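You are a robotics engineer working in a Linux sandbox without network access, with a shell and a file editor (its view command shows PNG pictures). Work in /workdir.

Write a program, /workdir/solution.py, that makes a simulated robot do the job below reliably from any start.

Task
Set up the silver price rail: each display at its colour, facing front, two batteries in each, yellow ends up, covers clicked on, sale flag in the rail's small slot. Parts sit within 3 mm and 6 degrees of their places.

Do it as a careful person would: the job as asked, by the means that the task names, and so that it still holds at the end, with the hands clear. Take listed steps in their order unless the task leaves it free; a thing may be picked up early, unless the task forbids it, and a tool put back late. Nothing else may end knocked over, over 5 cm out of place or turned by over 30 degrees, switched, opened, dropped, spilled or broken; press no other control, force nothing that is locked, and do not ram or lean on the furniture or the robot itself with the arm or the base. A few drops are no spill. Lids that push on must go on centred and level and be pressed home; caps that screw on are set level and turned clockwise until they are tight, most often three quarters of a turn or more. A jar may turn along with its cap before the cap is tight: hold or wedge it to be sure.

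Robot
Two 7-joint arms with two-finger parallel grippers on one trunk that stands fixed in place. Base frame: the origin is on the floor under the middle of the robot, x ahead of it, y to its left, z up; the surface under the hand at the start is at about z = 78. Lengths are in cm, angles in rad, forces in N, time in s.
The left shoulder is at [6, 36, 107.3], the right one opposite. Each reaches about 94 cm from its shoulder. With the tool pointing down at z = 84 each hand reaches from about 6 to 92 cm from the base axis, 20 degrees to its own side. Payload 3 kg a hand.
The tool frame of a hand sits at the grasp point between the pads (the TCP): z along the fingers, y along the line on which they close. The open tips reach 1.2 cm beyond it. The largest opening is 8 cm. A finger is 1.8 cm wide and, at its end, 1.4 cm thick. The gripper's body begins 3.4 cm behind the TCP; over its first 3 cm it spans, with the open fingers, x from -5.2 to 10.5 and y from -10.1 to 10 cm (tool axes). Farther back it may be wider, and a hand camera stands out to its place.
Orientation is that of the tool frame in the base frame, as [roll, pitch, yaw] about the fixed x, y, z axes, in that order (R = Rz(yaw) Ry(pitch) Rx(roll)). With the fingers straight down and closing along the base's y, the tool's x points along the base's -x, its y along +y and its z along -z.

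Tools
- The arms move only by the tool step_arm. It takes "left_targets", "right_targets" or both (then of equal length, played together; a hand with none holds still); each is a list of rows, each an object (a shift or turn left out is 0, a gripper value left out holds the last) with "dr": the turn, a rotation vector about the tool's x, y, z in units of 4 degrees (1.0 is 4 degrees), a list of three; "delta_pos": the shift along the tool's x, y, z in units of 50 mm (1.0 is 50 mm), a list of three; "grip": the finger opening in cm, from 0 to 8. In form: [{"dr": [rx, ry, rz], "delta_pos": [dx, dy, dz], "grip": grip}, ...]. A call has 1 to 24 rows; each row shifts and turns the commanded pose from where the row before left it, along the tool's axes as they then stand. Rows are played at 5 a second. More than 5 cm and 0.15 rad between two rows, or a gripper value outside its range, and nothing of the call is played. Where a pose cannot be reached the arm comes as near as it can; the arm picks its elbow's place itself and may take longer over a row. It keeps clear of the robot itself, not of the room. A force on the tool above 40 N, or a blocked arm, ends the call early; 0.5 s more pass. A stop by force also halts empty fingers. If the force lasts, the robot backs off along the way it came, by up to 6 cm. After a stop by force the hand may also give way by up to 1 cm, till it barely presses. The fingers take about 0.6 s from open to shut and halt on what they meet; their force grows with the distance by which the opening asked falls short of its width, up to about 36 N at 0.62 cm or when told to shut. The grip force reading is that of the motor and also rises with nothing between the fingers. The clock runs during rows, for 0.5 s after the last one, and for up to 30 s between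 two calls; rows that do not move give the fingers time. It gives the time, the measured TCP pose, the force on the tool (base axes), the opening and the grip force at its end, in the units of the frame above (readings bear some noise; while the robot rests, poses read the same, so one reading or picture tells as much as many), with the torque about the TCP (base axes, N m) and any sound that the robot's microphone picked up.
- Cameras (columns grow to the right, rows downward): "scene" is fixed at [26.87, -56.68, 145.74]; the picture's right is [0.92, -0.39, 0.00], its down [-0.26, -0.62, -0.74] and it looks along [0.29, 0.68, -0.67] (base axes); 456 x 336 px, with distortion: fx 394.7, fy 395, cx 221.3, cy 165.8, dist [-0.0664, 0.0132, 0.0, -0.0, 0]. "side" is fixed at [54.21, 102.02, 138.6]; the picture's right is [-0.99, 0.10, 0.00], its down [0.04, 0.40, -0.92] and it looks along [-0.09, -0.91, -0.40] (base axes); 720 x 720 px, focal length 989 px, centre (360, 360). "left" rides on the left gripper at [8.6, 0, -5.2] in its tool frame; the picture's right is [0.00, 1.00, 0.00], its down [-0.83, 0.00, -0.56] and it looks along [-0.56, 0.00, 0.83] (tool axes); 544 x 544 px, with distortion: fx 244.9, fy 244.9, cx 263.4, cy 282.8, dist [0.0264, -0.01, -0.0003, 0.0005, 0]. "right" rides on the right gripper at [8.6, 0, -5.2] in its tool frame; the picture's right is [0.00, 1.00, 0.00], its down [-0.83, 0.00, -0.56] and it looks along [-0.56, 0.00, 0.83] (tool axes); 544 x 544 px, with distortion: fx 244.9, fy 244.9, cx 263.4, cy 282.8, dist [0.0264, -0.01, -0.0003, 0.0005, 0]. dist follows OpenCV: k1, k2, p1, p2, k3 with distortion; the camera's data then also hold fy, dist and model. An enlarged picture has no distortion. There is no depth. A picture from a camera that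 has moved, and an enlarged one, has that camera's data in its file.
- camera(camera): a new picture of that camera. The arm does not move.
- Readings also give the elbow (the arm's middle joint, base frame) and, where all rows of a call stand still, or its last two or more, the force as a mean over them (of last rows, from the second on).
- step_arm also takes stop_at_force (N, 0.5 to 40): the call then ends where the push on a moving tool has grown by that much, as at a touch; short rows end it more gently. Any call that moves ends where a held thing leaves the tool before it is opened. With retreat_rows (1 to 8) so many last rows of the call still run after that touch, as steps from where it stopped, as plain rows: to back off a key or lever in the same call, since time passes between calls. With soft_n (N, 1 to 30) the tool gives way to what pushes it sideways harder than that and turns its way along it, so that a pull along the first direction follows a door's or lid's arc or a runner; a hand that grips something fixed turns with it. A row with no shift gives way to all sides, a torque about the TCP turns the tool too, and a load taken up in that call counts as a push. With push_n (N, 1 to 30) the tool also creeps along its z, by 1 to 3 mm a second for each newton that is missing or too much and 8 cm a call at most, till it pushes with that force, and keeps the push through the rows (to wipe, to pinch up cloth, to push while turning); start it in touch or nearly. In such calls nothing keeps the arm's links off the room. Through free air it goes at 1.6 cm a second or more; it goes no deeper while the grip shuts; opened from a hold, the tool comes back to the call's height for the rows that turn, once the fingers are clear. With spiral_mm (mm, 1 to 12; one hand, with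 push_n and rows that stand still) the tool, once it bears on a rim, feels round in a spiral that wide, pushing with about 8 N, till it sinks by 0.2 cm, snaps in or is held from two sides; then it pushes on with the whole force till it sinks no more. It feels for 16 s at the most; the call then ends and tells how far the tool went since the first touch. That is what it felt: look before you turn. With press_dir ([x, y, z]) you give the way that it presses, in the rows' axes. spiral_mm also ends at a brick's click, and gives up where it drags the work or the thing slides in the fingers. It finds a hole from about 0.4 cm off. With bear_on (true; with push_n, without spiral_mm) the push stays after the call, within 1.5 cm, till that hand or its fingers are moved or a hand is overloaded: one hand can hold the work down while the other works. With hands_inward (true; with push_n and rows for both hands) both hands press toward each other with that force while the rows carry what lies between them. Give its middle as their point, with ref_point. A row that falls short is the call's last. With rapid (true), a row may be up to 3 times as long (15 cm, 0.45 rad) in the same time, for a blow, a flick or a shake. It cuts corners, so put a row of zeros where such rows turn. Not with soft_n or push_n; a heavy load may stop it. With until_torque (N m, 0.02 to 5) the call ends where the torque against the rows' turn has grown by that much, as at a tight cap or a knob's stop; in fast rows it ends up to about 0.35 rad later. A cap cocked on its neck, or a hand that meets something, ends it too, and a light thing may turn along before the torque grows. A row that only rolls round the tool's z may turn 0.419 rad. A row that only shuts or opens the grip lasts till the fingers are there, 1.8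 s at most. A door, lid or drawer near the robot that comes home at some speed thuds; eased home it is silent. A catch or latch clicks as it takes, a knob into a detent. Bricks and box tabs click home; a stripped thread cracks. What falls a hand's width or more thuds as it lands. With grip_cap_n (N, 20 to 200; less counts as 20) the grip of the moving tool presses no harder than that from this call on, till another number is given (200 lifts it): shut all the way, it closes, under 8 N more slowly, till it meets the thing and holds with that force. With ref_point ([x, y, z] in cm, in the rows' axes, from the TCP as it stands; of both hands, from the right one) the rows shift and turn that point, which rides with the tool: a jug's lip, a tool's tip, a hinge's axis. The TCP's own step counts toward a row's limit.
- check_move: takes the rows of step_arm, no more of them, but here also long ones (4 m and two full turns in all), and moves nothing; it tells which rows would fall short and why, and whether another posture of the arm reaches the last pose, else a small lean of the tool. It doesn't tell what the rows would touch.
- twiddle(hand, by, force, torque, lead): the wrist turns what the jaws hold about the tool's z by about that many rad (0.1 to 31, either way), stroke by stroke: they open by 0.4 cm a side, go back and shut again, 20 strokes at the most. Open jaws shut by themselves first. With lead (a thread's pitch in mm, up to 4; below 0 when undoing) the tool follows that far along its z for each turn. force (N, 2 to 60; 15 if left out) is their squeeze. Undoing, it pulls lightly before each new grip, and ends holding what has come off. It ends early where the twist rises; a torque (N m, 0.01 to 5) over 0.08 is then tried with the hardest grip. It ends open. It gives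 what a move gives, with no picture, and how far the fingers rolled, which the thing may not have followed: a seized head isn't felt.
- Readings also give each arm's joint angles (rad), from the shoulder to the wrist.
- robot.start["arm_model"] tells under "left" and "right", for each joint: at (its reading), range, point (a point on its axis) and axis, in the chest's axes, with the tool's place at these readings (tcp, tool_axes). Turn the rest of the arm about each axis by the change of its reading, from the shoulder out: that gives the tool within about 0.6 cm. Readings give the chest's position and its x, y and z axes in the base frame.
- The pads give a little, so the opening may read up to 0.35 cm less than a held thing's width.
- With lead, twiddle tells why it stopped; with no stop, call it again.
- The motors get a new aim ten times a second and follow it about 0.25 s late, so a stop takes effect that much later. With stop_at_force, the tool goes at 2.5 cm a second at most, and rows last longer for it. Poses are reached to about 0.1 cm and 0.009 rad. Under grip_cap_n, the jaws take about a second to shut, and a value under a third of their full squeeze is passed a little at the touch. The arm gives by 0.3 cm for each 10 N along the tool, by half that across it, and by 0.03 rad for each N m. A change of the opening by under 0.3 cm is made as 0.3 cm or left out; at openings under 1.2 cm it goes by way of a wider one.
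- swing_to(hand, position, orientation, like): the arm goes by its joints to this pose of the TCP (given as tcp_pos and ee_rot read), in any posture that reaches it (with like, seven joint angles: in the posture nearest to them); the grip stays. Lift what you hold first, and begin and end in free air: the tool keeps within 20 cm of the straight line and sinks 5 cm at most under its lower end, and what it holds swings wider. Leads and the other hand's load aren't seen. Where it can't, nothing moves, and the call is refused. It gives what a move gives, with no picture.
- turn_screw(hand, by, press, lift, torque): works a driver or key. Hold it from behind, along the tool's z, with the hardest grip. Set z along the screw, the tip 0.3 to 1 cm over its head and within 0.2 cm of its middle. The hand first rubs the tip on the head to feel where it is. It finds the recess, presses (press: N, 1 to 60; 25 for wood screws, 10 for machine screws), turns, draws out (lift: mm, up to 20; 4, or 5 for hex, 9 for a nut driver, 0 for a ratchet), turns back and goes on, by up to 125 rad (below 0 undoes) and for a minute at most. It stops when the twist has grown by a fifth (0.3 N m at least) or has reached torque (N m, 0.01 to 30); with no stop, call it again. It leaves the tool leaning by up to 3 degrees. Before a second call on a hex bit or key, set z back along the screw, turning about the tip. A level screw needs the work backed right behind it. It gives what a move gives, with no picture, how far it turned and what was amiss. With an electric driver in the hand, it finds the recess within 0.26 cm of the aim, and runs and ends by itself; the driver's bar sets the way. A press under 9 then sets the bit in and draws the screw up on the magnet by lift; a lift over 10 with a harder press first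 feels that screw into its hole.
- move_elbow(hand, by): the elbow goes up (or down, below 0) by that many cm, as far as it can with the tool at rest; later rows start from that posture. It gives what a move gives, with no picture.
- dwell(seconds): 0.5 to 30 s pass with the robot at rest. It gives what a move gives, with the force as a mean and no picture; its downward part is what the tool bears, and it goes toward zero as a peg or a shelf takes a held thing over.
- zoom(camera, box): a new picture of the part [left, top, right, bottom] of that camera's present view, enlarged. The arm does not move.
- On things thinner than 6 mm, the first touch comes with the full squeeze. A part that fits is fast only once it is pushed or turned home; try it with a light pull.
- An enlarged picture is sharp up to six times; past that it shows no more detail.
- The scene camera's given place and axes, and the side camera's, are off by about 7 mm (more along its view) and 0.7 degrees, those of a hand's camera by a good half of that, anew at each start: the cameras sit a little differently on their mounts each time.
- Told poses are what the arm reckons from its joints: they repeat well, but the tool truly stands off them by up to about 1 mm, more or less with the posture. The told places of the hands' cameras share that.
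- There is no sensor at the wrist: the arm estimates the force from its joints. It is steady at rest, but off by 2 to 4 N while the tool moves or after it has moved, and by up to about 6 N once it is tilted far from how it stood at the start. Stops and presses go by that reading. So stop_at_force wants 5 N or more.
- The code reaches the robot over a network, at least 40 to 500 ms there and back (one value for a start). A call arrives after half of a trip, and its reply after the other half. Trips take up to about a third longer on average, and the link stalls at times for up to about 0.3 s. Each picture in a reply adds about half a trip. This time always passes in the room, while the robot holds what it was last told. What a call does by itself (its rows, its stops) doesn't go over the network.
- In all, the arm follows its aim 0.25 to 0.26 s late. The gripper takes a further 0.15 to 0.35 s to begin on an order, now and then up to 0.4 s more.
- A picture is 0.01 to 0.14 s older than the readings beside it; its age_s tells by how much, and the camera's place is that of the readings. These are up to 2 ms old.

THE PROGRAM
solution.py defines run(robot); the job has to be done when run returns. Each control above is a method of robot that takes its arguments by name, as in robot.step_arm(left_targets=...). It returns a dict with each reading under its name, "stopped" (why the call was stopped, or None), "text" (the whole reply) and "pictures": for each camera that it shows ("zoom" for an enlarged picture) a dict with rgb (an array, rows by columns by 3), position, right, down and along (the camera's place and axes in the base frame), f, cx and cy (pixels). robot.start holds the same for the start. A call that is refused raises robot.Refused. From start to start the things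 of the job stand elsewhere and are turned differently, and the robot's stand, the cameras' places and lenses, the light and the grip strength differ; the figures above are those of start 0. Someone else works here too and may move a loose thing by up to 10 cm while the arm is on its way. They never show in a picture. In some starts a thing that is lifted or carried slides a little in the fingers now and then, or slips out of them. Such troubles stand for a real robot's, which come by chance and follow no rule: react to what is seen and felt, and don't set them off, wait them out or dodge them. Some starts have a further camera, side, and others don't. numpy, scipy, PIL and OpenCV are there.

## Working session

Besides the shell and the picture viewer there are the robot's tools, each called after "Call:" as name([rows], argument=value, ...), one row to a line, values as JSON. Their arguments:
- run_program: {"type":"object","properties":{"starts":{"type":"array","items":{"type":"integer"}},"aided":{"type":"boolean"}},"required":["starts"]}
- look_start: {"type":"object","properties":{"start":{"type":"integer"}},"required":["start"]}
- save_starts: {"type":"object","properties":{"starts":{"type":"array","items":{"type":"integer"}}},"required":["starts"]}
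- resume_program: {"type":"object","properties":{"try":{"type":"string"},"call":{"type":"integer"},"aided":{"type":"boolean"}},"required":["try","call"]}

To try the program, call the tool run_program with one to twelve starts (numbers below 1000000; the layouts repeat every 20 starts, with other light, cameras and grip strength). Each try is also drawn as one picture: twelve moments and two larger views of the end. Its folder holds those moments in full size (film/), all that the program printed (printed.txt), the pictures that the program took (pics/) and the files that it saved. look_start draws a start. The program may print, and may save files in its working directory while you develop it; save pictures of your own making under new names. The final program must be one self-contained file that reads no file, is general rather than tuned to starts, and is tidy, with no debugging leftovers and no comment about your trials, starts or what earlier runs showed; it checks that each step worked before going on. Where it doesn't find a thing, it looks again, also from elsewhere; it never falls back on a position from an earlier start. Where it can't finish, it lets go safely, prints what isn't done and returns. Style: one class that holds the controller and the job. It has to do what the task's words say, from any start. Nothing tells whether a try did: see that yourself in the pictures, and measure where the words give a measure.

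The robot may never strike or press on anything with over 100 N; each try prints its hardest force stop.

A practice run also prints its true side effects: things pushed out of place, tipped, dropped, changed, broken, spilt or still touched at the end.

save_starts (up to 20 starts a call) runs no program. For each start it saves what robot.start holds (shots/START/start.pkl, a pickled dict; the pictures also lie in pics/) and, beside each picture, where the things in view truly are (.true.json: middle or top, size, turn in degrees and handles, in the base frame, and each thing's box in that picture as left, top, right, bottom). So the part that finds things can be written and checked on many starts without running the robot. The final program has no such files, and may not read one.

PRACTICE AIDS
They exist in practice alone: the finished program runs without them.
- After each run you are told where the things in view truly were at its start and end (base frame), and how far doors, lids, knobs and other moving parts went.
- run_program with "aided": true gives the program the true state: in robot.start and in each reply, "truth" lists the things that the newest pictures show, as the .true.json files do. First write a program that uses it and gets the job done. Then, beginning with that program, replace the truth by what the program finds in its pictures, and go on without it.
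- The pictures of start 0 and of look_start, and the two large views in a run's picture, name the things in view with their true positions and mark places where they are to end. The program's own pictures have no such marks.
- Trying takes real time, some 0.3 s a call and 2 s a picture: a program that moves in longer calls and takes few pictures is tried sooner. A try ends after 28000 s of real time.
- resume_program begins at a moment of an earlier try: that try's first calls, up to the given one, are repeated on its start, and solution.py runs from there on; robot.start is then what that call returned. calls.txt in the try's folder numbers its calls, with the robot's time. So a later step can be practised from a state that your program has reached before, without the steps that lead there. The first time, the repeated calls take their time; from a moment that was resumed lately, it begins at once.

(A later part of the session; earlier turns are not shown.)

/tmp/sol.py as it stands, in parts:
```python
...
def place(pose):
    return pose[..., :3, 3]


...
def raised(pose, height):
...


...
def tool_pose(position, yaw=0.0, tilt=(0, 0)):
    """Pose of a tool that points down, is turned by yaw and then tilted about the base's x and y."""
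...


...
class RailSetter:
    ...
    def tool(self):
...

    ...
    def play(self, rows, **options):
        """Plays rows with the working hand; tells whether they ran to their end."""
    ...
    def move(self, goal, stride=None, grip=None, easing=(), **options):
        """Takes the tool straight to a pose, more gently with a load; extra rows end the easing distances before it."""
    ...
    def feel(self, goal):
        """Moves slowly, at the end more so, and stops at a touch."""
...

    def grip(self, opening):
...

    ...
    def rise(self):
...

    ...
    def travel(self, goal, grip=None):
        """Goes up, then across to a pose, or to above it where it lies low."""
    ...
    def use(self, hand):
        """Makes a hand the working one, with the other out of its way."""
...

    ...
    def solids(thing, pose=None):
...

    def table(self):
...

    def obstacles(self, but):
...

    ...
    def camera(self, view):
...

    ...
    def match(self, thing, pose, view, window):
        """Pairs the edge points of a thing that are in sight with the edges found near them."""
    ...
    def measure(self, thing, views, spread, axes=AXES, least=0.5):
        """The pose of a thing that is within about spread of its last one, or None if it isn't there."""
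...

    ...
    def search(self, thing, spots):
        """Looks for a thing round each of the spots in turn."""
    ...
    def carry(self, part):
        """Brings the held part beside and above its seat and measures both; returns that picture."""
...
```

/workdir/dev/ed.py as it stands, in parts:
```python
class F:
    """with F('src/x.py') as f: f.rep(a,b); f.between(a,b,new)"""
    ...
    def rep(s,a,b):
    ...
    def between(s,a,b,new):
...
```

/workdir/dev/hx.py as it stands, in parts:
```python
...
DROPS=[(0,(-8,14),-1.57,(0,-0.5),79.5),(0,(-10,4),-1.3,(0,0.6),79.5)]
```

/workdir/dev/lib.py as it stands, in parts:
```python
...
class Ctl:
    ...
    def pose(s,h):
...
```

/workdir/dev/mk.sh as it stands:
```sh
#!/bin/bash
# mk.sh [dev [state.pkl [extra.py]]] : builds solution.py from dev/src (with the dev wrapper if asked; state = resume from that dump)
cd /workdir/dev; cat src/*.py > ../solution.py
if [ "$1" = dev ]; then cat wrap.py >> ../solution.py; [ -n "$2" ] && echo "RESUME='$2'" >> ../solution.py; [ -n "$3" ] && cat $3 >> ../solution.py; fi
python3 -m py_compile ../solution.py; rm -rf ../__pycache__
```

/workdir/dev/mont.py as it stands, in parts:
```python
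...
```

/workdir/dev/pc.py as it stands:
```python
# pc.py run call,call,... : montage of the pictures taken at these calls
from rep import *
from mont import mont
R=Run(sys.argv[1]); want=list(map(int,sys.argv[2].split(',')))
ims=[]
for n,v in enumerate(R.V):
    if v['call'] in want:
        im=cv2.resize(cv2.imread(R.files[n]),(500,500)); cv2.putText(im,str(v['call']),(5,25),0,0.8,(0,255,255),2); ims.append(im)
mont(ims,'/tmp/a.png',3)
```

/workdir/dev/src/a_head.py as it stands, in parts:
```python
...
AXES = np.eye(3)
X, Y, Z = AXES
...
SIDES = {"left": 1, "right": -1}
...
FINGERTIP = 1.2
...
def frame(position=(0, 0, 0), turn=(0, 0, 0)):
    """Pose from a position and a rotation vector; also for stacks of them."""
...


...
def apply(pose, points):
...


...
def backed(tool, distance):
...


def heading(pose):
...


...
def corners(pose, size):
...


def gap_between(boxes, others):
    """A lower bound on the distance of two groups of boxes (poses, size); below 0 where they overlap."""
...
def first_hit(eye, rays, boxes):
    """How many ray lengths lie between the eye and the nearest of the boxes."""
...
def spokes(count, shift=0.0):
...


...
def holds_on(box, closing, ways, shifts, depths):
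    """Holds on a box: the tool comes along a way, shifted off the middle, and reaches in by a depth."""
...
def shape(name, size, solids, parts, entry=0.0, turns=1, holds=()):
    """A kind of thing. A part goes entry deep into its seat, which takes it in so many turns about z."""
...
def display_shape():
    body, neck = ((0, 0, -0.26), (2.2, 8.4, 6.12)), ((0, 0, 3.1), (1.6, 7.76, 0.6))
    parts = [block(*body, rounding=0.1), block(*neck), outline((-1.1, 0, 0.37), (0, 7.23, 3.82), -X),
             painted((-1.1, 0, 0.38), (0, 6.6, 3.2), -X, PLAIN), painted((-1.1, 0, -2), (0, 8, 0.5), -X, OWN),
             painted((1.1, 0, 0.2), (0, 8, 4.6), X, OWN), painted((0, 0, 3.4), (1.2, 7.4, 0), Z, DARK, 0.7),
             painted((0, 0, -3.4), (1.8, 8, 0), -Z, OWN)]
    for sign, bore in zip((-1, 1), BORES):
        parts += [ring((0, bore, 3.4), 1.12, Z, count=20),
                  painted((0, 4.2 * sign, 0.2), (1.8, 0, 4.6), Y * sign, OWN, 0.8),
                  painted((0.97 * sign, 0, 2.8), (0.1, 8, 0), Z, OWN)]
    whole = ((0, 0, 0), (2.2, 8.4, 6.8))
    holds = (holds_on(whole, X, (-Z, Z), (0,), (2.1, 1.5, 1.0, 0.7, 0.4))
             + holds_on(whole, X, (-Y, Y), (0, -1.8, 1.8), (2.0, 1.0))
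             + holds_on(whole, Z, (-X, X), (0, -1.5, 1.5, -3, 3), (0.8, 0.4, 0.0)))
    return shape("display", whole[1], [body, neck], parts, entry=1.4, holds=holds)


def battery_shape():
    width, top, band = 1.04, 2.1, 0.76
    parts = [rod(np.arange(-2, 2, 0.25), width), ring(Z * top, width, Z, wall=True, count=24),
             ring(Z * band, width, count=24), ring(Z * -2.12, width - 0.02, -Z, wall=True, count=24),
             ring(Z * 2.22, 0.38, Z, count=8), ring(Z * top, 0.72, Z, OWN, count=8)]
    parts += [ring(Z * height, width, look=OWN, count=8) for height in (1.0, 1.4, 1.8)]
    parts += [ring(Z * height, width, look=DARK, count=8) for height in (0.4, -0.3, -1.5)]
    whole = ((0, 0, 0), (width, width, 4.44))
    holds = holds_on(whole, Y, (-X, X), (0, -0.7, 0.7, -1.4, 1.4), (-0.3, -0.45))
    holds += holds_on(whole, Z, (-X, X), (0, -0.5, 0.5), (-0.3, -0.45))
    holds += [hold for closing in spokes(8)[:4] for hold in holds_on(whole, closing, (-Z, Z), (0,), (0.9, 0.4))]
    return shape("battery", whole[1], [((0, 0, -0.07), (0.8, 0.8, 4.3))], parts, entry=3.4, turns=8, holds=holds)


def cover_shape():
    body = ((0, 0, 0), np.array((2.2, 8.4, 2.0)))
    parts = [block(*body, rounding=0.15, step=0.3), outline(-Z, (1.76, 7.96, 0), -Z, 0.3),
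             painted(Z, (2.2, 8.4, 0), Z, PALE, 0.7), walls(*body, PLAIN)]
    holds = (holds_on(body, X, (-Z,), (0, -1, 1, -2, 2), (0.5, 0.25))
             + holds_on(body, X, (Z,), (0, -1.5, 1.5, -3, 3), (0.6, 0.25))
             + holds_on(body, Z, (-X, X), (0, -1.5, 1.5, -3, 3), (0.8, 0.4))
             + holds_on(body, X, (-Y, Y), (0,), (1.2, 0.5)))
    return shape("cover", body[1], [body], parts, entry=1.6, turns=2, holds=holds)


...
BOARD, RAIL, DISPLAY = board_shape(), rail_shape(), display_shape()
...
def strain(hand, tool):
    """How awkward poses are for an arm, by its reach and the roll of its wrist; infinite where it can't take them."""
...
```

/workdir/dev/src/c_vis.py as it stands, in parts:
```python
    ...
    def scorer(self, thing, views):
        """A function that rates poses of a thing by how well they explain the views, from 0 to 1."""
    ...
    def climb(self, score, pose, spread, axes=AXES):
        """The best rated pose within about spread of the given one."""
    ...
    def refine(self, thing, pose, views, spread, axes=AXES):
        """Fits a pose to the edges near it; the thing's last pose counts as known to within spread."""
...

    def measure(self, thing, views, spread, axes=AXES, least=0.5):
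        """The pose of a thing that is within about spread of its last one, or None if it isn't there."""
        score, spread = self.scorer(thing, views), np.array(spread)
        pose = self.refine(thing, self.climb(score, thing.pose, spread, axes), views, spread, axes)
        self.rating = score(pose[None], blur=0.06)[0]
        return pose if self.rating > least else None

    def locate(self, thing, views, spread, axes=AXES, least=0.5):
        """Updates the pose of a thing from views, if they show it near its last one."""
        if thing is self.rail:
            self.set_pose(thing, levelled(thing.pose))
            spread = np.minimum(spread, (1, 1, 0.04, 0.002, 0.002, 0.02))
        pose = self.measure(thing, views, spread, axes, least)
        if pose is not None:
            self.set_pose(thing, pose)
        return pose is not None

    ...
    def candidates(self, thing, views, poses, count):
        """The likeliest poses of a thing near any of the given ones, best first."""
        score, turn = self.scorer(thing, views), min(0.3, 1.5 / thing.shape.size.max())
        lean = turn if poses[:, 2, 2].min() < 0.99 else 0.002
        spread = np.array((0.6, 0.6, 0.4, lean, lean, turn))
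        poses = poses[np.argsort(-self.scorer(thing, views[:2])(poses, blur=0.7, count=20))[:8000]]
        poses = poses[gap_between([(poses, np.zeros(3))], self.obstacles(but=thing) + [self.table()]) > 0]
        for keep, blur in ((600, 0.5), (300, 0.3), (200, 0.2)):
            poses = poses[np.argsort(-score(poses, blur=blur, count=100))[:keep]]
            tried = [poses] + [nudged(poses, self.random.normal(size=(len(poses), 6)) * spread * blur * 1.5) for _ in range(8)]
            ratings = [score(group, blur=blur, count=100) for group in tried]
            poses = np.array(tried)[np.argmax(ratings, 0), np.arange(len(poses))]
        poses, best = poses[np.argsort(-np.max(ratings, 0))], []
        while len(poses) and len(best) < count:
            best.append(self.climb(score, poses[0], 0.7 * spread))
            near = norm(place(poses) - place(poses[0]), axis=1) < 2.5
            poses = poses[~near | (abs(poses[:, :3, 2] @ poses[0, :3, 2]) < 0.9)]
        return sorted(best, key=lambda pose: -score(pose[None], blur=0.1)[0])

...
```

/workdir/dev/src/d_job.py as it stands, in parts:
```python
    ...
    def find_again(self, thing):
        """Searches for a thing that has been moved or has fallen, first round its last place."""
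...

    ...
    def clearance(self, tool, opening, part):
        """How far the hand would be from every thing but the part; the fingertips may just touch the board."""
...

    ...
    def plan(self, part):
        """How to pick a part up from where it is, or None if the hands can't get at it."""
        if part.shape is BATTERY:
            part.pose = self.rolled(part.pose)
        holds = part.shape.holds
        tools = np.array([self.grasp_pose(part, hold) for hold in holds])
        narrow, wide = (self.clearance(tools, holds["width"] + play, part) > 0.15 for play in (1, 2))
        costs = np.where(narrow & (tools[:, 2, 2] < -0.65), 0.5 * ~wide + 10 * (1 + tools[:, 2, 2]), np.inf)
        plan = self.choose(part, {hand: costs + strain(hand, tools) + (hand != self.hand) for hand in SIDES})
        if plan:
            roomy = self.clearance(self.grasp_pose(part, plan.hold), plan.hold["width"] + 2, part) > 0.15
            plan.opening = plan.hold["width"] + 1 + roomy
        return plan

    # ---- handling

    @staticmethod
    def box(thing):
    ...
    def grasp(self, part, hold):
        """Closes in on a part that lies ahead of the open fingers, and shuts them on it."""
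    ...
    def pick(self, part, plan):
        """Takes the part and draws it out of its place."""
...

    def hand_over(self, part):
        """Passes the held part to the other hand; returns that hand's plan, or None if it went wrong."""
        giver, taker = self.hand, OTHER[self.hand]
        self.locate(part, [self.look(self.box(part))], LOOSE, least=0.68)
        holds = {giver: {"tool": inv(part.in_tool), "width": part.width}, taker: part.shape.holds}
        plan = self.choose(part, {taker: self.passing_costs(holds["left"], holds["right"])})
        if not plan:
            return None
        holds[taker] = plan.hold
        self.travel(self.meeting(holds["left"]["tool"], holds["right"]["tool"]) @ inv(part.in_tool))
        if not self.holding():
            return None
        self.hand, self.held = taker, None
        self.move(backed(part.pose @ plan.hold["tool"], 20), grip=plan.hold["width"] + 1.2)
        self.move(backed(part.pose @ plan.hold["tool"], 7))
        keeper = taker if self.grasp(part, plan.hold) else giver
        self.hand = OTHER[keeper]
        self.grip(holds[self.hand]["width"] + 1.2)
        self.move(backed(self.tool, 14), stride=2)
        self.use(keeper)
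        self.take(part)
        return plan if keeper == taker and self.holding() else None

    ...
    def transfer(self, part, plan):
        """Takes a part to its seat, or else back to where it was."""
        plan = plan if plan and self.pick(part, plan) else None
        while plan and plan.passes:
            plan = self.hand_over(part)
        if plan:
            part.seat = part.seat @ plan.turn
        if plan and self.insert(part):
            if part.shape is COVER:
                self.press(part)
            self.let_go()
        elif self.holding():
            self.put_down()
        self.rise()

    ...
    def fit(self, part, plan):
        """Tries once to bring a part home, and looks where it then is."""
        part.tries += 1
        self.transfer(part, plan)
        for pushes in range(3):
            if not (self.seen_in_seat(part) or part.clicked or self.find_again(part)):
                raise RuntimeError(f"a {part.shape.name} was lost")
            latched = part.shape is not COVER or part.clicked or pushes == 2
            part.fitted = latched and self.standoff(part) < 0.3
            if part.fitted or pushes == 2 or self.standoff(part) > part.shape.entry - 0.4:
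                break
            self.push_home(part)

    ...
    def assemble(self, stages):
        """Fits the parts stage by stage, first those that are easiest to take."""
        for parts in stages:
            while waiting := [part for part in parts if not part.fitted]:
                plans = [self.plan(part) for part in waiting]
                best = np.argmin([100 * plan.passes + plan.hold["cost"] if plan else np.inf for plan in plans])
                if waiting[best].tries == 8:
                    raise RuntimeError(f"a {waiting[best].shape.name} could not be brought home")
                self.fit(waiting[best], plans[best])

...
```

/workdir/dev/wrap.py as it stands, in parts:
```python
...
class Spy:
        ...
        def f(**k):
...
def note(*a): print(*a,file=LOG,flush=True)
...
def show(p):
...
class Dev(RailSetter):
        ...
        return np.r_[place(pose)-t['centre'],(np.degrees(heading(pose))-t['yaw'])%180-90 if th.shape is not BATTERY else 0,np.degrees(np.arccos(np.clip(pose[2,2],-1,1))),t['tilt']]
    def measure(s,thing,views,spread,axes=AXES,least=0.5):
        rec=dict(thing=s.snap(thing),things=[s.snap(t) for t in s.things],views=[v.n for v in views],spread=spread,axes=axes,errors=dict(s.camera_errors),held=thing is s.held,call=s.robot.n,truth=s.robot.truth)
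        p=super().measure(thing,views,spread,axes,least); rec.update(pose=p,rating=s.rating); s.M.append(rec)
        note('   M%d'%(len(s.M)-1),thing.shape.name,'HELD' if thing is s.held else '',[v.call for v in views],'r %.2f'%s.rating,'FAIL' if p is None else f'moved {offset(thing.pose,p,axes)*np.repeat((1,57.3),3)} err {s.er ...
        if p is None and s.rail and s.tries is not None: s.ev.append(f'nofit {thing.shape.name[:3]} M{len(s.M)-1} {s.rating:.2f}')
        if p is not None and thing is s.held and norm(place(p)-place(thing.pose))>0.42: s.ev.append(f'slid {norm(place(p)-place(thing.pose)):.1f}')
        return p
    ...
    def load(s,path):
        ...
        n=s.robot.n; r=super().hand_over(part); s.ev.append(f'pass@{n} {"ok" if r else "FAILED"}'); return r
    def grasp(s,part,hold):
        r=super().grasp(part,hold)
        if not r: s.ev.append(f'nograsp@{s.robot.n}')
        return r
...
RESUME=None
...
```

```bash
cd /workdir/runs; grep -h "^CAL" 031*/log.txt 021*/log.txt | sed 's/array//g; s/  */ /g' | cut -c1-260; python3 - <<'EOF'
import glob,re,numpy as np
for d in sorted(glob.glob('/workdir/runs/031*')):
    h=None; E={'l':[],'r':[]}
    for l in open(d+'/log.txt'):
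        m=re.match(r'  step \d+ (\w)',l)
        if m: h=m.group(1)
        m=re.search(r'M\d+ (battery|cover|display)  \[\d+\].*err \[([^\]]*)\]',l)
        if m and h: 
            e=list(map(float,m.group(2).split()))[:3]
            if max(map(abs,e))<0.6: E[h].append(e)
    print(d[-8:],*[(h,np.median(E[h],0).round(2).tolist()) for h in E if E[h]])
EOF
```

```text
CAL True [([ 0.19, -0.28, -0.49, 0.14, -0.11, -0.76]), ([-0.16, -0.01, -0.37, 0.91, 0.08, 0.4 ])] [([-0.03, 0.01, -0.19, -0.07, 0. , 0. ]), ([-0.06, -0.01, -0.25, -0.01, 0. , 0. ])]
CAL True [([-0.28, 0.23, 0.25, 0.13, 0.72, 0.14]), ([-0.23, 0.43, 0.79, 0.2 , -0.39, 0.04])] [([ 0. , 0.1 , -0.05, 0.04, 0. , 0. ]), ([-0.06, 0.13, -0.15, 0.15, 0. , 0. ])]
CAL True [([ 0.04, 0.39, 0.58, -0.06, -0.27, -0.14]), ([ 0.57, 0.3 , -0.16, 0.09, -0.62, 1.32])] [([ 0.01, -0.06, -0.07, 0. , 0. , 0. ]), ([-0.01, -0.09, -0.06, 0.02, 0. , 0. ])]
CAL True [([-0.22, 0.1 , 0.87, 0.18, -0.23, -0.1 ]), ([ 0.23, -0.15, -0.58, 0.18, 0.09, 0.49])] [([ 0.02, -0.04, -0.09, 0.03, 0. , 0. ]), ([ 0.02, -0.05, -0.07, 0.02, 0. , 0. ])]
CAL True [([ 0.15, -0.24, -0.74, 0.63, -0.17, -1.29]), ([ 0.15, -0.05, -0.54, -0.4 , -0.11, -0.37])] [([ 0.08, 0.02, -0.15, 0.02, 0. , 0. ]), ([ 0.03, 0.02, -0.18, -0.01, 0. , 0. ])]
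CAL True [([ 0.18, 0.16, -0.34, 0.23, 0.01, 0.08]), ([ 0.08, -0.06, -0.24, -0.08, -0.12, -1.11])] [([-0.08, -0.03, -0.15, -0.08, 0. , 0. ]), ([-0.16, -0.04, -0.21, -0.03, 0. , 0. ])]
CAL True [([-0.02, -0.13, 0.01, 0.94, 0.69, -0.53]), ([-0.1 , -0.01, 0.6 , -0.28, -0.32, -0.5 ])] [([ 0.06, 0.08, -0.1 , -0.05, 0. , 0. ]), ([-0. , 0.05, -0.14, -0.02, 0. , 0. ])]
CAL True [([-0.37, -0.17, 0.14, 0.13, -0.24, -0.28]), ([-0.17, -0.6 , -0.35, -0.07, -0.7 , 0.7 ])] [([ 0.02, -0.01, -0.2 , 0.07, 0. , 0. ]), ([ 0. , -0.01, -0.22, 0.05, 0. , 0. ])]
CAL True [([-0.16, 0.22, 0.74, 0.56, 0.08, -0.31]), ([-0.13, 0.11, 0.3 , 0.1 , 0.42, -0.33])] [([-0.01, 0.03, -0.04, -0.01, 0. , 0. ]), ([-0.04, 0. , -0.06, -0.03, 0. , 0. ])]
CAL True [([-0.21, -0.04, 0.33, 0.17, -0.27, 0.37]), ([-0.27, -0.05, -0.63, 0.12, -0.11, 0.15])] [([ 0.01, 0.03, -0.08, -0.04, 0. , 0. ]), ([-0.02, 0.02, -0.13, 0.05, 0. , 0. ])]
CAL True [([-0.23, -0.18, -0.17, 0.03, 0.2 , -0.01]), ([-0.07, -0.25, 0.22, 0.26, -0.32, 0.25])] [([-0.09, -0.09, -0.27, -0.17, 0. , 0. ]), ([-0.17, -0.03, -0.3 , -0.1 , 0. , 0. ])]
CAL True [([ 0.04, 0.22, 0.48, -0.15, 1.03, -0.52]), ([-0.54, 0.12, -0.28, 0.18, -0.98, 0.01])] [([ 0.06, 0. , -0.1 , 0.03, 0. , 0. ]), ([ 0.02, -0.03, -0.15, 0.09, 0. , 0. ])]
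CAL True [([ 0.18, -0.26, -0.75, 0.58, -0.25, -1.28]), ([ 0.13, -0.04, -0.54, -0.41, -0.17, -0.32])] [([ 0.09, 0. , -0.14, -0.03, 0. , 0. ]), ([ 0.03, 0. , -0.19, -0.07, 0. , 0. ])]
CAL True [([-0.1 , -0.44, 0.51, -0.2 , 0.48, 0.78]), ([-0.12, -0.13, 0.24, -0.71, 0.26, -0.33])] [([ 0.05, 0.07, -0.08, 0.05, 0. , 0. ]), ([ 0.12, 0.06, -0.09, 0.05, 0. , 0. ])]
CAL True [([-0.27, -0.05, -0.31, 0.1 , 0.32, -0.02]), ([-0.12, -0.15, 0.1 , 0.19, -0.09, -0.14])] [([-0.02, -0.05, -0.06, 0.08, 0. , 0. ]), ([-0.08, -0.05, -0.08, -0. , 0. , 0. ])]
CAL True [([-0.01, 0.19, 0.62, -0.08, 1.09, -0.5 ]), ([-0.56, 0.07, -0.18, 0.24, -0.87, 0.04])] [([ 0.04, 0.02, -0.22, 0.1 , 0. , 0. ]), ([ 0.01, -0.02, -0.26, 0.13, 0. , 0. ])]
_start10 ('l', [-0.08, -0.01, -0.19])
_start11 ('l', [0.03, 0.09, -0.08]) ('r', [0.02, 0.05, 0.01])
_start12 ('l', [-0.08, -0.07, -0.02]) ('r', [-0.04, -0.09, -0.06])
_start13 ('l', [-0.02, -0.05, -0.05]) ('r', [-0.02, -0.21, -0.1])
_start14 ('l', [0.04, 0.0, -0.14]) ('r', [0.1, 0.04, -0.09])
_start15 ('l', [-0.1, 0.05, -0.12]) ('r', [-0.14, -0.04, -0.17])
_start16 ('l', [0.05, 0.06, -0.11])
_start17 ('l', [-0.03, -0.03, -0.2]) ('r', [-0.04, -0.06, -0.17])
1_start2 ('r', [-0.05, 0.03, -0.04])
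1_start4 ('l', [0.0, 0.02, -0.08]) ('r', [-0.04, 0.11, -0.1])
1_start7 ('l', [-0.04, -0.07, -0.22]) ('r', [-0.06, -0.04, -0.19])
1_start8 ('l', [0.03, -0.04, -0.09]) ('r', [0.06, -0.02, -0.12])
```

```bash
cd /workdir/runs; for d in 031_start* 021_start*; do echo "$d: $(head -1 $d/printed.txt | tr ';' '\n' | grep -E "SLIP|slid [1-9]|slid 0.[7-9]" | sed 's/ e\[.*//; s/refind [a-z ]*@[0-9]* //; s/not yet //; s/  */ /g' | cut -c1-90 | tr '\n' '|')"; done
```

```text
031_start10:  dL1 slid 1.9|
031_start11:  bR0 SLIP@121 z87.05 True [ 38.08 -14.9 81.88] up1.00| bR1 slid 1.2| bL1 slid 1.9|
031_start12: 
031_start13: 
031_start14:  bR0 SLIP@141 z93.67 heard thud@141 True [65.44 -5.54 79.83] up-0.03| bL1 slid 1.0|
031_start15: 
031_start16:  dL0 SLIP@74 z96.15 heard thud@74 True [60.89 6.79 82.65] up1.00| bR0 SLIP@133 z93.69 heard thud@133 True [ 54.37 -12.82 83.27] up1.00| bL0 SLIP@200 z93.73 heard thud@200 True [55.67 -5.26 83.28] up1.00| bL0 SLIP@219 z93.65 heard thud@219 True [57.94 -0.86 80.69] up1.00|
031_start17: 
031_start2:  dR1 slid 2.1 slid 0.5| bR0 SLIP@176 z87.21 True [ 42.93 -11.02 81.96] up1.00|
031_start4:  bR0 SLIP@177 z88.21 swing_to@208 True [ 52.99 -10.92 81.88] up1.00| cL0 SLIP@273 z91.94 heard thud@273 True [45.65 -2.07 80.25] up-1.00| cL0 SLIP@316 z91.81 True [51.84 18.26 80.33] up1.00|
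031_start7: 
031_start8:  bR0 SLIP@133 z88.06 swing_to@162 True [ 53.14 -10.53 81.74] up1.00| SLIP@199 z92.43 heard thud@200 swing_to@292 swing_to@316 False [ 48.03 -10.51 91.17] up1.|
021_start14:  dR0 FAILED SLIP@55 z94.94 True [71.34 -1.8 80.41] up1.00 refind display@74 True [71.16 -1|
021_start3: dL1 SLIP@32 z94.8 True [48.51 15.47 81.97] up1.00|
021_start7: 
021_start8:  bR0 FAILED SLIP@99 z93.74 True [ 53.12 -11.63 79.41] up1.00 refind battery@110 True [ 53.|
```

```bash
cd /workdir/dev; cat > x4.py <<'EOF'
def run(robot):
    s=Dev(Spy(robot)); s.load(RESUME); s.use('right'); rng=np.random.default_rng(SEED); rail=place(s.rail.pose)
    def bats():
        s.robot.camera(camera='scene'); return [t for t in s.robot.truth if t['name']=='battery']
    s.move(tool_pose((40,-35,105))); B=bats(); out=[]
    start=sorted([np.array(t['centre'],float) for t in B],key=lambda c:-c[1]-0.3*c[0]); known=[t['centre'] for t in B]
    queue=[(c,c) for c in start]; n=0
    while queue and n<16:
        c,o=queue.pop(0); n+=1
        s.move(tool_pose((c[0],c[1],93)),grip=3); s.move(tool_pose(c+1.3*Z),stride=2); s.grip(0)
        if s.opening<0.5: out.append('miss'); s.move(raised(s.tool,8)); continue
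        s.move(tool_pose((c[0],c[1],BOTTOM+3.5)),stride=1.5)
        tgt=np.r_[o[:2],0]+rng.uniform(0,1)**1.5*np.array([rail[0]-6.5-o[0],rng.uniform(6,20),0])
        way=np.r_[tgt[:2]-c[:2],0]; k=max(1,int(norm(way)/1.5)); d=way/k@s.tool[:3,:3]/5
        rows=[{'delta_pos':d.tolist()} for _ in range(k+1)]; rows[max(0,k-2)]['grip']=2.0
        s.play(rows); at=place(s.tool)-rail; s.move(raised(s.tool,6)); s.move(tool_pose((40,-35,105)))
        B=bats(); new=[t for t in B if min(norm(np.subtract(t['centre'],q)) for q in known)>0.3]; known=[t['centre'] for t in B]
        if not new:
            same=[t for t in B if norm(t['centre']-c)<0.4]; new=same
        if not new: out.append(f'({at[0]:.0f},{at[1]:.0f})GONE'); continue
        t=min(new,key=lambda t:norm(t['centre']-rail-at)); p=np.array(t['centre'])-rail
        if t['tilt']<10: out.append('up'); queue.append((np.array(t['centre'],float),o))
        else: out.append(f'({at[0]:.0f},{at[1]:.0f})->({p[0]:.1f},{p[1]:.1f},{t["centre"][2]})')
    print(BOTTOM,*out)
EOF
for b in 90.2; do cat x4.py > hx.py; echo "SEED=1; BOTTOM=$b" >> hx.py; done; ./mk.sh dev /workdir/runs/021_start3/state_108.pkl hx.py
```

```text
(no output)
```

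Call:
resume_program(try="021_start3", call=108, aided=true)

```text
start 3: the program ran to its end; ended at 311 s after 84 calls; force stops 1, the hardest at 45 N; side effects: none; picture: runs/037_start3/film.png
truly, at the start (base frame, cm): price display middle [48.5, 4.1, 82.0], turned -90.0 degrees; battery middle [48.0, -16.0, 81.9], turned -90.0 degrees; battery middle [48.0, -20.5, 81.9], turned -90.0 degrees; price display middle [48.5, -7.3, 82.0], turned -90.0 degrees; battery middle [48.0, -25.0, 81.9], turned -90.0 degrees; battery middle [43.0, -16.0, 81.9], turned -90.0 degrees; price display middle [48.5, 15.5, 82.0], turned -90.0 degrees; battery middle [43.0, -20.5, 81.9], turned -90.0 degrees; battery middle [43.0, -25.0, 81.9], turned -90.0 degrees; sale flag middle [56.8, -23.5, 83.6], turned -90.0 degrees; battery cover middle [44.1, 1.8, 80.4], turned 104.0 degrees; battery cover middle [44.2, -9.9, 80.4], turned 87.0 degrees; battery cover middle [42.5, 15.5, 80.4], turned -90.0 degrees; spray bottle trigger middle [84.8, 2.0, 100.5], turned to -0.0 degrees (shut 0.0, open 20.0); delivery note middle [69.4, -20.0, 78.0], turned -95.0 degrees; crumpled paper middle [68.1, -5.6, 79.6]
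truly, at the end (base frame, cm): price display middle [57.5, 13.5, 84.4], turned -90.0 degrees; battery middle [48.9, -7.7, 79.1], turned 178.0 degrees; battery middle [47.7, -21.7, 81.7], turned 165.0 degrees; price display middle [57.5, 3.5, 84.4], turned -90.0 degrees; battery middle [47.6, -24.6, 82.7], turned -101.0 degrees; battery middle [41.6, -12.5, 80.8], turned -146.0 degrees; price display middle [57.5, -6.5, 84.4], turned -90.0 degrees; battery middle [47.8, -9.1, 79.1], turned 180.0 degrees; battery middle [44.6, -21.1, 81.7], turned 151.0 degrees; sale flag middle [56.7, -23.5, 83.6], turned -90.0 degrees; battery cover middle [44.1, 1.8, 80.4], turned 104.0 degrees; battery cover middle [44.2, -9.9, 80.4], turned 87.0 degrees; battery cover middle [42.5, 15.5, 80.4], turned -90.0 degrees; parts board middle [50.3, -3.5, 79.6], turned -90.0 degrees; delivery note middle [69.4, -20.0, 78.0], turned -95.0 degrees
truly, parts that move: spray bottle trigger turns from 0 (shut) to 20 (open) degrees: -0 at the start, -0 to -0 on the way, -0 at the end; right bench drawer slides from 0 (shut) to 380 (open) mm: 0 at the start, 0 to 0 on the way, 0 at the end
90.2 up up up up (-7,-21)->(-10.0,-25.6,82.7) up miss (-12,-11)->(-16.0,-13.5,80.8) (-9,-20)->(-10.2,-22.6,81.7) miss (-15,-27)->(-13.0,-22.1,81.7)
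```

```bash
cd /workdir/dev; cat x4.py > hx.py; echo "SEED=1; BOTTOM=84.2" >> hx.py; ./mk.sh dev /workdir/runs/021_start3/state_108.pkl hx.py
```

```text
(no output)
```

Call:
resume_program(try="021_start3", call=108, aided=true)

```text
start 3: the program ran to its end; ended at 308 s after 84 calls; force stops 2, the hardest at 40 N; side effects: wj cell2 on the floor; picture: runs/038_start3/film.png
truly, at the start (base frame, cm): price display middle [48.5, 4.1, 82.0], turned -90.0 degrees; battery middle [48.0, -16.0, 81.9], turned -90.0 degrees; battery middle [48.0, -20.5, 81.9], turned -90.0 degrees; price display middle [48.5, -7.3, 82.0], turned -90.0 degrees; battery middle [48.0, -25.0, 81.9], turned -90.0 degrees; battery middle [43.0, -16.0, 81.9], turned -90.0 degrees; price display middle [48.5, 15.5, 82.0], turned -90.0 degrees; battery middle [43.0, -20.5, 81.9], turned -90.0 degrees; battery middle [43.0, -25.0, 81.9], turned -90.0 degrees; sale flag middle [56.8, -23.5, 83.6], turned -90.0 degrees; battery cover middle [44.1, 1.8, 80.4], turned 104.0 degrees; battery cover middle [44.2, -9.9, 80.4], turned 87.0 degrees; battery cover middle [42.5, 15.5, 80.4], turned -90.0 degrees; spray bottle trigger middle [84.8, 2.0, 100.5], turned to -0.0 degrees (shut 0.0, open 20.0); delivery note middle [69.4, -20.0, 78.0], turned -95.0 degrees; crumpled paper middle [68.1, -5.6, 79.6]
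truly, at the end (base frame, cm): price display middle [57.5, 13.5, 84.4], turned -90.0 degrees; battery middle [46.3, -11.6, 79.9], turned 164.0 degrees; battery middle [48.6, -19.6, 81.7], turned -177.0 degrees; price display middle [57.5, 3.5, 84.4], turned -90.0 degrees; battery middle [41.5, -114.6, 0.5], turned -4.0 degrees; battery middle [42.3, -18.0, 81.7], turned -9.0 degrees; price display middle [57.5, -6.5, 84.4], turned -90.0 degrees; battery middle [51.1, -12.5, 79.9], turned -87.0 degrees; battery middle [47.1, -18.3, 83.4], turned -91.0 degrees; sale flag middle [56.7, -23.5, 83.6], turned -90.0 degrees; battery cover middle [44.1, 1.8, 80.4], turned 104.0 degrees; battery cover middle [44.2, -9.9, 80.4], turned 87.0 degrees; battery cover middle [42.5, 15.5, 80.4], turned -90.0 degrees; parts board middle [50.2, -3.5, 79.6], turned -90.0 degrees; delivery note middle [69.4, -20.0, 78.0], turned -95.0 degrees
truly, parts that move: spray bottle trigger turns from 0 (shut) to 20 (open) degrees: -0 at the start, -0 to -0 on the way, -0 at the end
84.2 (-8,-8)->(-11.3,-12.6,79.9) (-14,-15)->(-15.5,-18.8,81.7) up (-8,-11)->(-6.5,-13.5,79.9) up up up up miss miss (-10,-27)->(-9.0,-20.6,81.7)
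```

```bash
cd /workdir/dev; cat h.py; cat ed.py; cat p2.py
```

```text
# harness: drops the next waiting part of a kind somewhere, then lets the program recover it
def drop(s,part,xy,yaw,tilt,height):
    while not s.pick(part,s.plan(part)): s.rise(); assert s.find_again(part)
    tool=tool_pose((0,0,0),yaw*SIDES[s.hand],tilt); pose=tool@part.in_tool
    spot=apply(s.rail.pose,(*xy,0)); tool[:3,3]=np.r_[spot[:2],height+abs(pose[2,:3])@part.shape.size/2]-place(pose)
    while s.clearance(tool,8,part)<0.5 or gap_between(s.solids(part,tool@part.in_tool),s.obstacles(part))<0.1: tool=raised(tool,0.2)
    s.travel(tool); s.feel(tool); s.held=None; s.grip(8); s.rise()
def scenario(s,stages):
    for kind,xy,yaw,tilt,height in DROPS:
        waiting=[p for p in stages[kind] if not p.fitted]
        part=min(waiting,key=lambda p:(lambda q:q.hold['cost'] if q else 99)(s.plan(p)))
        drop(s,part,xy,yaw,tilt,height); print('\nDROP',kind,xy,end=': '); note('DROP',kind,xy,s.robot.n)
        if not s.find_again(part): print('LOST',*s.ev); return
        for _ in range(3):
            if not part.fitted:
                plan=s.plan(part); print(show(plan),end=' '); s.fit(part,plan)
            if not plan: break
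Dev.assemble=scenario
class F:
    """with F('src/x.py') as f: f.rep(a,b); f.between(a,b,new)"""
    def __init__(s,p): s.p='/workdir/dev/'+p
    def __enter__(s): s.s=open(s.p).read(); return s
    def __exit__(s,e,*a):
        if e is None: open(s.p,'w').write(s.s)
    def rep(s,a,b):
        assert a in s.s,a
        s.s=s.s.replace(a,b,1)
    def between(s,a,b,new):
        i=s.s.index(a); j=s.s.index(b,i) if b else len(s.s); s.s=s.s[:i]+new+s.s[j:]
# how often is there a plan for a part lying anywhere on flat ground? p2.py state kind
from p1 import *
import collections
from mont import mont
c=load(sys.argv[1]); kind=(DISPLAY,BATTERY,COVER,FLAG)[int(sys.argv[2])]; t=next(t for t in c.things if t.shape is kind and not t.fitted)
rng=np.random.default_rng(1); st=collections.Counter(); im=np.full((700,500,3),255,np.uint8)
P=lambda p:tuple(((apply(inv(c.rail.pose),p)[:2]*(1,-1)+(25,32))*10).astype(int).tolist())
for o in c.things:
    if o is not t:
        for b in c.solids(o): cv2.polylines(im,[cv2.convexHull(np.array([P(p) for p in corners(*b)]))],True,(150,150,150))
lie={0:[(0,1.5708,0),(0,-1.5708,0)],1:[(0,1.5708,0)],2:[(0,1.5708,0),(0,3.1416,0),(0,-1.5708,0)],3:[(0,1.5708,0)]}[int(sys.argv[2])]
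while sum(st.values())<int(sys.argv[3]):
    p=apply(c.rail.pose,(rng.uniform(-18,8),rng.uniform(-30,24),0)); pose=frame(p,Z*rng.uniform(-np.pi,np.pi))@frame(turn=lie[rng.integers(len(lie))])
    sky=p+1000*Z; B=c.obstacles(t)+[c.table()]; g=sky[2]-1000*first_hit(sky,-1000*Z[None],B)[0]
    pose[2,3]=g+abs(pose[2,:3])@kind.size/2
    if g>82 or gap_between(c.solids(t,pose),B)<-0.1: continue
    t.pose=pose; pl=c.plan(t); st[pl.passes if pl else None]+=1
    a=np.argmax(kind.size); e=pose[:3,a]*kind.size[a]/2
    cv2.line(im,P(place(pose)-e),P(place(pose)+e),(0,0,255) if not pl else [(0,160,0),(0,160,0),(255,0,0),(0,0,0)][pl.passes],2)
print(kind.name,dict(st)); cv2.imwrite('/tmp/p%s.png'%sys.argv[2],im)
```

```bash
cd /workdir/dev; cp -r src src_v3; python3 - <<'EOF'
from ed import F
with F('src/c_vis.py') as f:
    f.between('    def measure(','    def locate(','''    def measure(self, thing, views, spread, axes=AXES, least=0.5):
        """The pose of a thing that is within about spread of its last one, or None if it isn't there.

        It counts as unmoved unless another pose explains the views better.
        """
        score, spread = self.scorer(thing, views), np.array(spread)
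        starts = thing.pose, self.climb(score, thing.pose, spread, axes)
        poses = np.array([self.refine(thing, start, views, spread, axes) for start in starts])
        ratings = score(poses, blur=0.06) - (0, 0.02)
        return poses[ratings.argmax()] if ratings.max() > least else None

''')
    f.rep("self.obstacles(but=thing) + [self.table()]) > 0]","self.obstacles(but=thing) + [self.table()]) > -0.5]")
with F('src/a_head.py') as f:
    f.rep("(0, -1.5, 1.5, -3, 3), (0.8, 0.4, 0.0)))","(0, -1.5, 1.5, -3, 3), (0.45, 0.0)))")
    f.rep("holds_on(whole, Z, (-X, X), (0, -0.5, 0.5), (-0.3, -0.45))","holds_on(whole, Z, (-X, X), (0, -0.5, 0.5), (-0.3, -0.45, -0.8))")
    f.rep("(0, -1, 1, -2, 2), (0.5, 0.25))","(0, -1, 1, -2, 2), (0.2, 0.0))")
    f.rep("(0, -1.5, 1.5, -3, 3), (0.6, 0.25))","(0, -1.5, 1.5, -3, 3), (0.25, 0.0))")
    f.rep("(0, -1.5, 1.5, -3, 3), (0.8, 0.4))","(0, -1.5, 1.5, -3, 3), (0.45, 0.1))")
with F('src/d_job.py') as f:
    f.rep('''    # ---- handling
''','''    def way_out(self, part):
        """The shifts, step by step, that take a part along the board to where it has more room; None if there are none."""
        sole = corners(*self.box(part))[:, 2].min()
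        blocks = [box for box in self.obstacles(but=part) if corners(*box)[:, 2].max() > sole + 1.1]
        ways = frame(np.multiply.outer(np.linspace(0, 1, 6), self.random.uniform(-5, 5, (300, 3)) * (X + Y)))
        room = gap_between(self.solids(part, ways @ part.pose), blocks)
        margin = BOARD.size / 2 - abs(place(inv(self.board.pose) @ ways[-1] @ part.pose))
        gain = np.minimum(room[-1], 5) - room[0] - 0.2 * norm(place(ways[-1]), axis=1)
        gain *= (margin[:, :2].min(1) > 3) & (room.min(0) > np.minimum(room[0], 0.5) - 0.2)
        return ways[:, gain.argmax()] if gain.max() > 0 else None

    def touch_for(self, part, way):
        """The hand and the pose in which its shut fingers can stay on top of a part along a way; None if they can't."""
        sky = place(part.pose) + 100 * Z
        crest = sky - Z * first_hit(sky, -Z[None], [self.box(part)])
        choices = list(product([0 * X, *spokes(8) * 0.4], np.arange(8) * np.pi / 4, (0, -0.3, 0.3, -0.6, 0.6)))
        tools = np.array([backed(tool_pose(crest + aside, heading(self.rail.pose) + yaw) @ frame(turn=Y * pitch), FINGERTIP)
                          for aside, yaw, pitch in choices])
        costs = np.array([2 * norm(aside) + 4 * abs(pitch) for aside, _, pitch in choices])
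        costs[self.clearance(way[:, None] @ tools, 0, part).min(0) < 0.15] = np.inf
        cost, hand, index = min((cost, hand, index) for hand in SIDES
                                for index, cost in enumerate(costs + strain(hand, tools)))
        return (hand, tools[index]) if cost < np.inf else None

    # ---- handling
''')
    f.rep('''    def hand_over(''','''    def drag(self, part):
        """Draws a fallen part that the fingers can't get round into the open, with their tips on top of it."""
        lying = abs(part.pose[2, part.shape.size.argmax()]) < 0.95
        way = self.way_out(part) if lying else None
        touch = way is not None and self.touch_for(part, way)
        if touch:
            hand, tool = touch
            self.use(hand)
            self.travel(raised(tool, 1.5), grip=0)
            self.move(raised(tool, 1.5), stride=2)
            self.feel(raised(tool, -0.8))
            self.move(way[-1] @ self.tool, stride=0.4, push_n=5, press_dir=(-self.tool[2, :3]).tolist())
            self.rise()

    def hand_over(''')
    f.rep("plan = plan if plan and self.pick(part, plan) else None","plan = plan if self.pick(part, plan) else None")
    f.rep("        self.transfer(part, plan)\n","        if plan:\n            self.transfer(part, plan)\n        else:\n            self.drag(part)\n")
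    f.rep("""best = np.argmin([100 * plan.passes + plan.hold["cost"] if plan else np.inf for plan in plans])""",
          """best = np.argmin([100 * plan.passes + plan.hold["cost"] if plan else 1000 + part.tries
                                  for part, plan in zip(waiting, plans)])""")
    f.rep("tries == 8","tries == 12")
with F('wrap.py') as f:
    f.rep("p=super().measure(thing,views,spread,axes,least); rec","p=super().measure(thing,views,spread,axes,-1); s.rating=s.scorer(thing,views)(p[None],blur=0.06)[0]; p=p if s.rating>least+0.01 else None; rec")
    f.rep("    def grasp(s,part,hold):","    def touch_for(s,part,way):\n        r=super().touch_for(part,way); s.ev.append(f'drag@{s.robot.n} {place(way[-1])[:2]} '+(f'{r[0][0]} z{r[1][:3,2]}' if r else 'NOTOUCH')); return r\n    def grasp(s,part,hold):")
EOF
cat > h.py <<'EOF'

# harness: drops the next waiting part of a kind somewhere, then lets the program recover it
def drop(s,part,xy,yaw,tilt,height):
    while not s.pick(part,s.plan(part)): s.rise(); assert s.find_again(part)
    tool=tool_pose((0,0,0),yaw*SIDES[s.hand],tilt); pose=tool@part.in_tool
    spot=apply(s.rail.pose,(*xy,0)); tool[:3,3]=np.r_[spot[:2],height+abs(pose[2,:3])@part.shape.size/2]-place(pose)
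    while s.clearance(tool,3+part.width,part)<0.3 or gap_between(s.solids(part,tool@part.in_tool),s.obstacles(part))<0.05: tool=raised(tool,0.2)
    s.travel(tool); s.feel(tool); s.held=None; s.grip(part.width+3); s.rise()
def lay(s,part,xy,yaw,roll=0):
    """stands a battery somewhere, tips it over toward yaw with the fingers"""
    while not s.pick(part,s.plan(part)): s.rise(); assert s.find_again(part)
    spot=apply(s.rail.pose,(*xy,0)); spot[2]=place(s.board.pose)[2]-0.2
    best=None
    for flip in (0,np.pi):
      for lean in (0.6,0.5,0.4):
        way=np.array([np.cos(yaw),np.sin(yaw),0]); tool=frame(turn=np.cross(Z,way)*lean)@tool_pose((0,0,0),yaw+flip); pose=tool@part.in_tool
        tool[:3,3]=spot+Z*(0.15+abs(pose[2,:3])@part.shape.size/2)-way*1.0-place(pose)
        while s.clearance(tool,2+part.width,part)<0.2: tool=raised(tool,0.2)
        c=place(tool)[2]+0.2*strain(s.hand,tool)-3*lean
        if best is None or c<best[0]: best=c,tool
    tool=best[1]; s.travel(tool); s.feel(tool); s.held=None; s.grip(part.width+2); s.rise()
def scenario(s,stages):
    for kind,*args in DROPS:
        waiting=[p for p in stages[kind] if not p.fitted]
        part=min(waiting,key=lambda p:(lambda q:q.hold['cost']+10*q.passes if q else 99)(s.plan(p)))
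        (drop if len(args)==4 else lay)(s,part,*args); print('\nDROP',kind,args[0],end=': '); note('DROP',kind,args[0],s.robot.n)
        if not s.find_again(part): print('LOST',*s.ev); return
        for _ in range(6):
            if not part.fitted:
                plan=s.plan(part); print(show(plan),end=' '); s.fit(part,plan)
Dev.assemble=scenario
EOF
cat h.py > hx.py; echo "DROPS=[(1,(-9,-9.5),1.57)]" >> hx.py; ./mk.sh dev /workdir/runs/021_start3/state_108.pkl hx.py
```

```text
(no output)
```

Call:
resume_program(try="021_start3", call=108, aided=true)

```text
start 3: the program ran to its end; ended at 505 s after 137 calls; force stops 1, the hardest at 40 N; side effects: none; picture: runs/039_start3/film.png
truly, at the start (base frame, cm): price display middle [48.5, 4.1, 82.0], turned -90.0 degrees; battery middle [48.0, -16.0, 81.9], turned -90.0 degrees; battery middle [48.0, -20.5, 81.9], turned -90.0 degrees; price display middle [48.5, -7.3, 82.0], turned -90.0 degrees; battery middle [48.0, -25.0, 81.9], turned -90.0 degrees; battery middle [43.0, -16.0, 81.9], turned -90.0 degrees; price display middle [48.5, 15.5, 82.0], turned -90.0 degrees; battery middle [43.0, -20.5, 81.9], turned -90.0 degrees; battery middle [43.0, -25.0, 81.9], turned -90.0 degrees; sale flag middle [56.8, -23.5, 83.6], turned -90.0 degrees; battery cover middle [44.1, 1.8, 80.4], turned 104.0 degrees; battery cover middle [44.2, -9.9, 80.4], turned 87.0 degrees; battery cover middle [42.5, 15.5, 80.4], turned -90.0 degrees; spray bottle trigger middle [84.8, 2.0, 100.5], turned to -0.0 degrees (shut 0.0, open 20.0); delivery note middle [69.4, -20.0, 78.0], turned -95.0 degrees; crumpled paper middle [68.1, -5.6, 79.6]
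truly, at the end (base frame, cm): price display middle [57.5, 13.5, 84.4], turned -90.0 degrees; battery middle [48.0, -16.0, 81.9], turned -90.0 degrees; battery middle [48.0, -20.5, 81.9], turned -90.0 degrees; price display middle [57.5, 3.5, 84.4], turned -90.0 degrees; battery middle [48.0, -25.0, 81.9], turned -90.0 degrees; battery middle [49.2, -7.4, 79.1], turned 0.0 degrees; price display middle [57.5, -6.5, 84.4], turned -90.0 degrees; battery middle [43.0, -20.5, 81.9], turned -90.0 degrees; battery middle [43.0, -25.0, 81.9], turned -90.0 degrees; sale flag middle [56.7, -23.5, 83.6], turned -90.0 degrees; battery cover middle [44.1, 1.8, 80.4], turned 104.0 degrees; battery cover middle [44.2, -9.9, 80.4], turned 87.0 degrees; battery cover middle [42.5, 15.5, 80.4], turned -90.0 degrees
truly, parts that move: spray bottle trigger turns from 0 (shut) to 20 (open) degrees: -0 at the start, -0 to -0 on the way, -0 at the end

DROP 1 (-9, -9.5): None bR0 not yet refind battery@11 True [48.56 -7.24 79.07] up-0.01 e[ 0.06  0.06 -0.03  0.   90.41 90.  ] NOPLAN drag@23 [ 2.18 -0.08] r z[ 0.  0. -1.] refind battery@28 True [49.23 -7.22 79.04] up-0.00 e[ 0.03  0.08 -0.06  0.   90.08 90.  ]; None bR0 not yet NOPLAN drag@48 [ 1.08 -0.47] r z[ 0.  0. -1.] refind battery@53 True [49.18 -7.24 79.09] up-0.01 e[ 0.08  0.06 -0.01  0.   90.55 90.  ]; None bR0 not yet NOPLAN drag@63 [ 1.49 -0.47] r z[ 0.  0. -1.] swing_to@78 refind battery@68 True [49.22 -7.23 79.07] up-0.01 e[ 0.02  0.07 -0.03  0.   90.36 90.  ]; None bR0 not yet NOPLAN drag@80 [ 0.68 -0.79] r z[ 0.  0. -1.] refind battery@85 True [49.22 -7.34 79.08] up-0.01 e[ 0.02  0.06 -0.02  0.   90.39 90.  ]; None bR0 not yet NOPLAN drag@95 [ 1.32 -0.11] r z[ 0.  0. -1.] STOP@99  stop); the commanded pose is now the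 measured one refind battery@100 True [49.21 -7.32 79.07] up-0.01 e[ 0.01  0.08 -0.03  0.   90.36 90.  ]; None bR0 not yet NOPLAN drag@120 [ 0.91 -0.06] r z[ 0.  0. -1.] refind battery@125 True [49.23 -7.31 79.03] up-0.00 e[ 0.03  0.09 -0.07  0.   90.07 90.  ]; The price rail is set up.
real 612 cpu 106 pics 47
```

```bash
cd /workdir/runs/039_start3; grep -E "step (2[4-8]|9[6-9]|100) " log.txt | cut -c1-200 | sed 's/ q \[[^]]*\]//'; cd /workdir/dev; cat h.py > hx.py; echo "DROPS=[(1,(-9,2.2),1.57)]" >> hx.py; ./mk.sh dev /workdir/runs/021_start3/state_108.pkl hx.py
```

```text
  step 24 r 17 [48.48, -7.34, 91.35] F [0.0, 1.8, -1.3] w 0.0  
  step 25 r 5 [48.62, -7.27, 82.3] F [-3.1, 3.0, -0.1] w 0.0  
  step 26 r 8 [48.68, -7.3, 80.86] F [-0.9, 0.9, 1.1] w 0.0 ght hand): the force on the tool changed by as muc 
  step 27 r 6 [50.74, -7.28, 80.65] F [-1.3, 3.2, -0.1] w 0.0  
  step 28 r 3 [50.7, -7.33, 91.35] F [-2.5, 0.9, -0.1] w 0.0  
  step 96 r 17 [49.06, -7.34, 91.47] F [-1.8, 0.7, -1.1] w 0.0  
  step 97 r 5 [49.2, -7.32, 82.36] F [-0.2, -0.1, -0.1] w 0.0  
  step 98 r 8 [49.24, -7.31, 80.85] F [-0.2, -0.3, -0.1] w 0.0 ght hand): the force on the tool changed by as muc 
  step 99 r 4 [50.49, -7.5, 80.64] F [-1.6, 2.4, 0.8] w 0.0 ght hand): the force on the tool passed its limit  
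  step 100 r 3 [50.49, -7.54, 91.42] F [-0.2, 2.0, -2.2] w 0.0  
```

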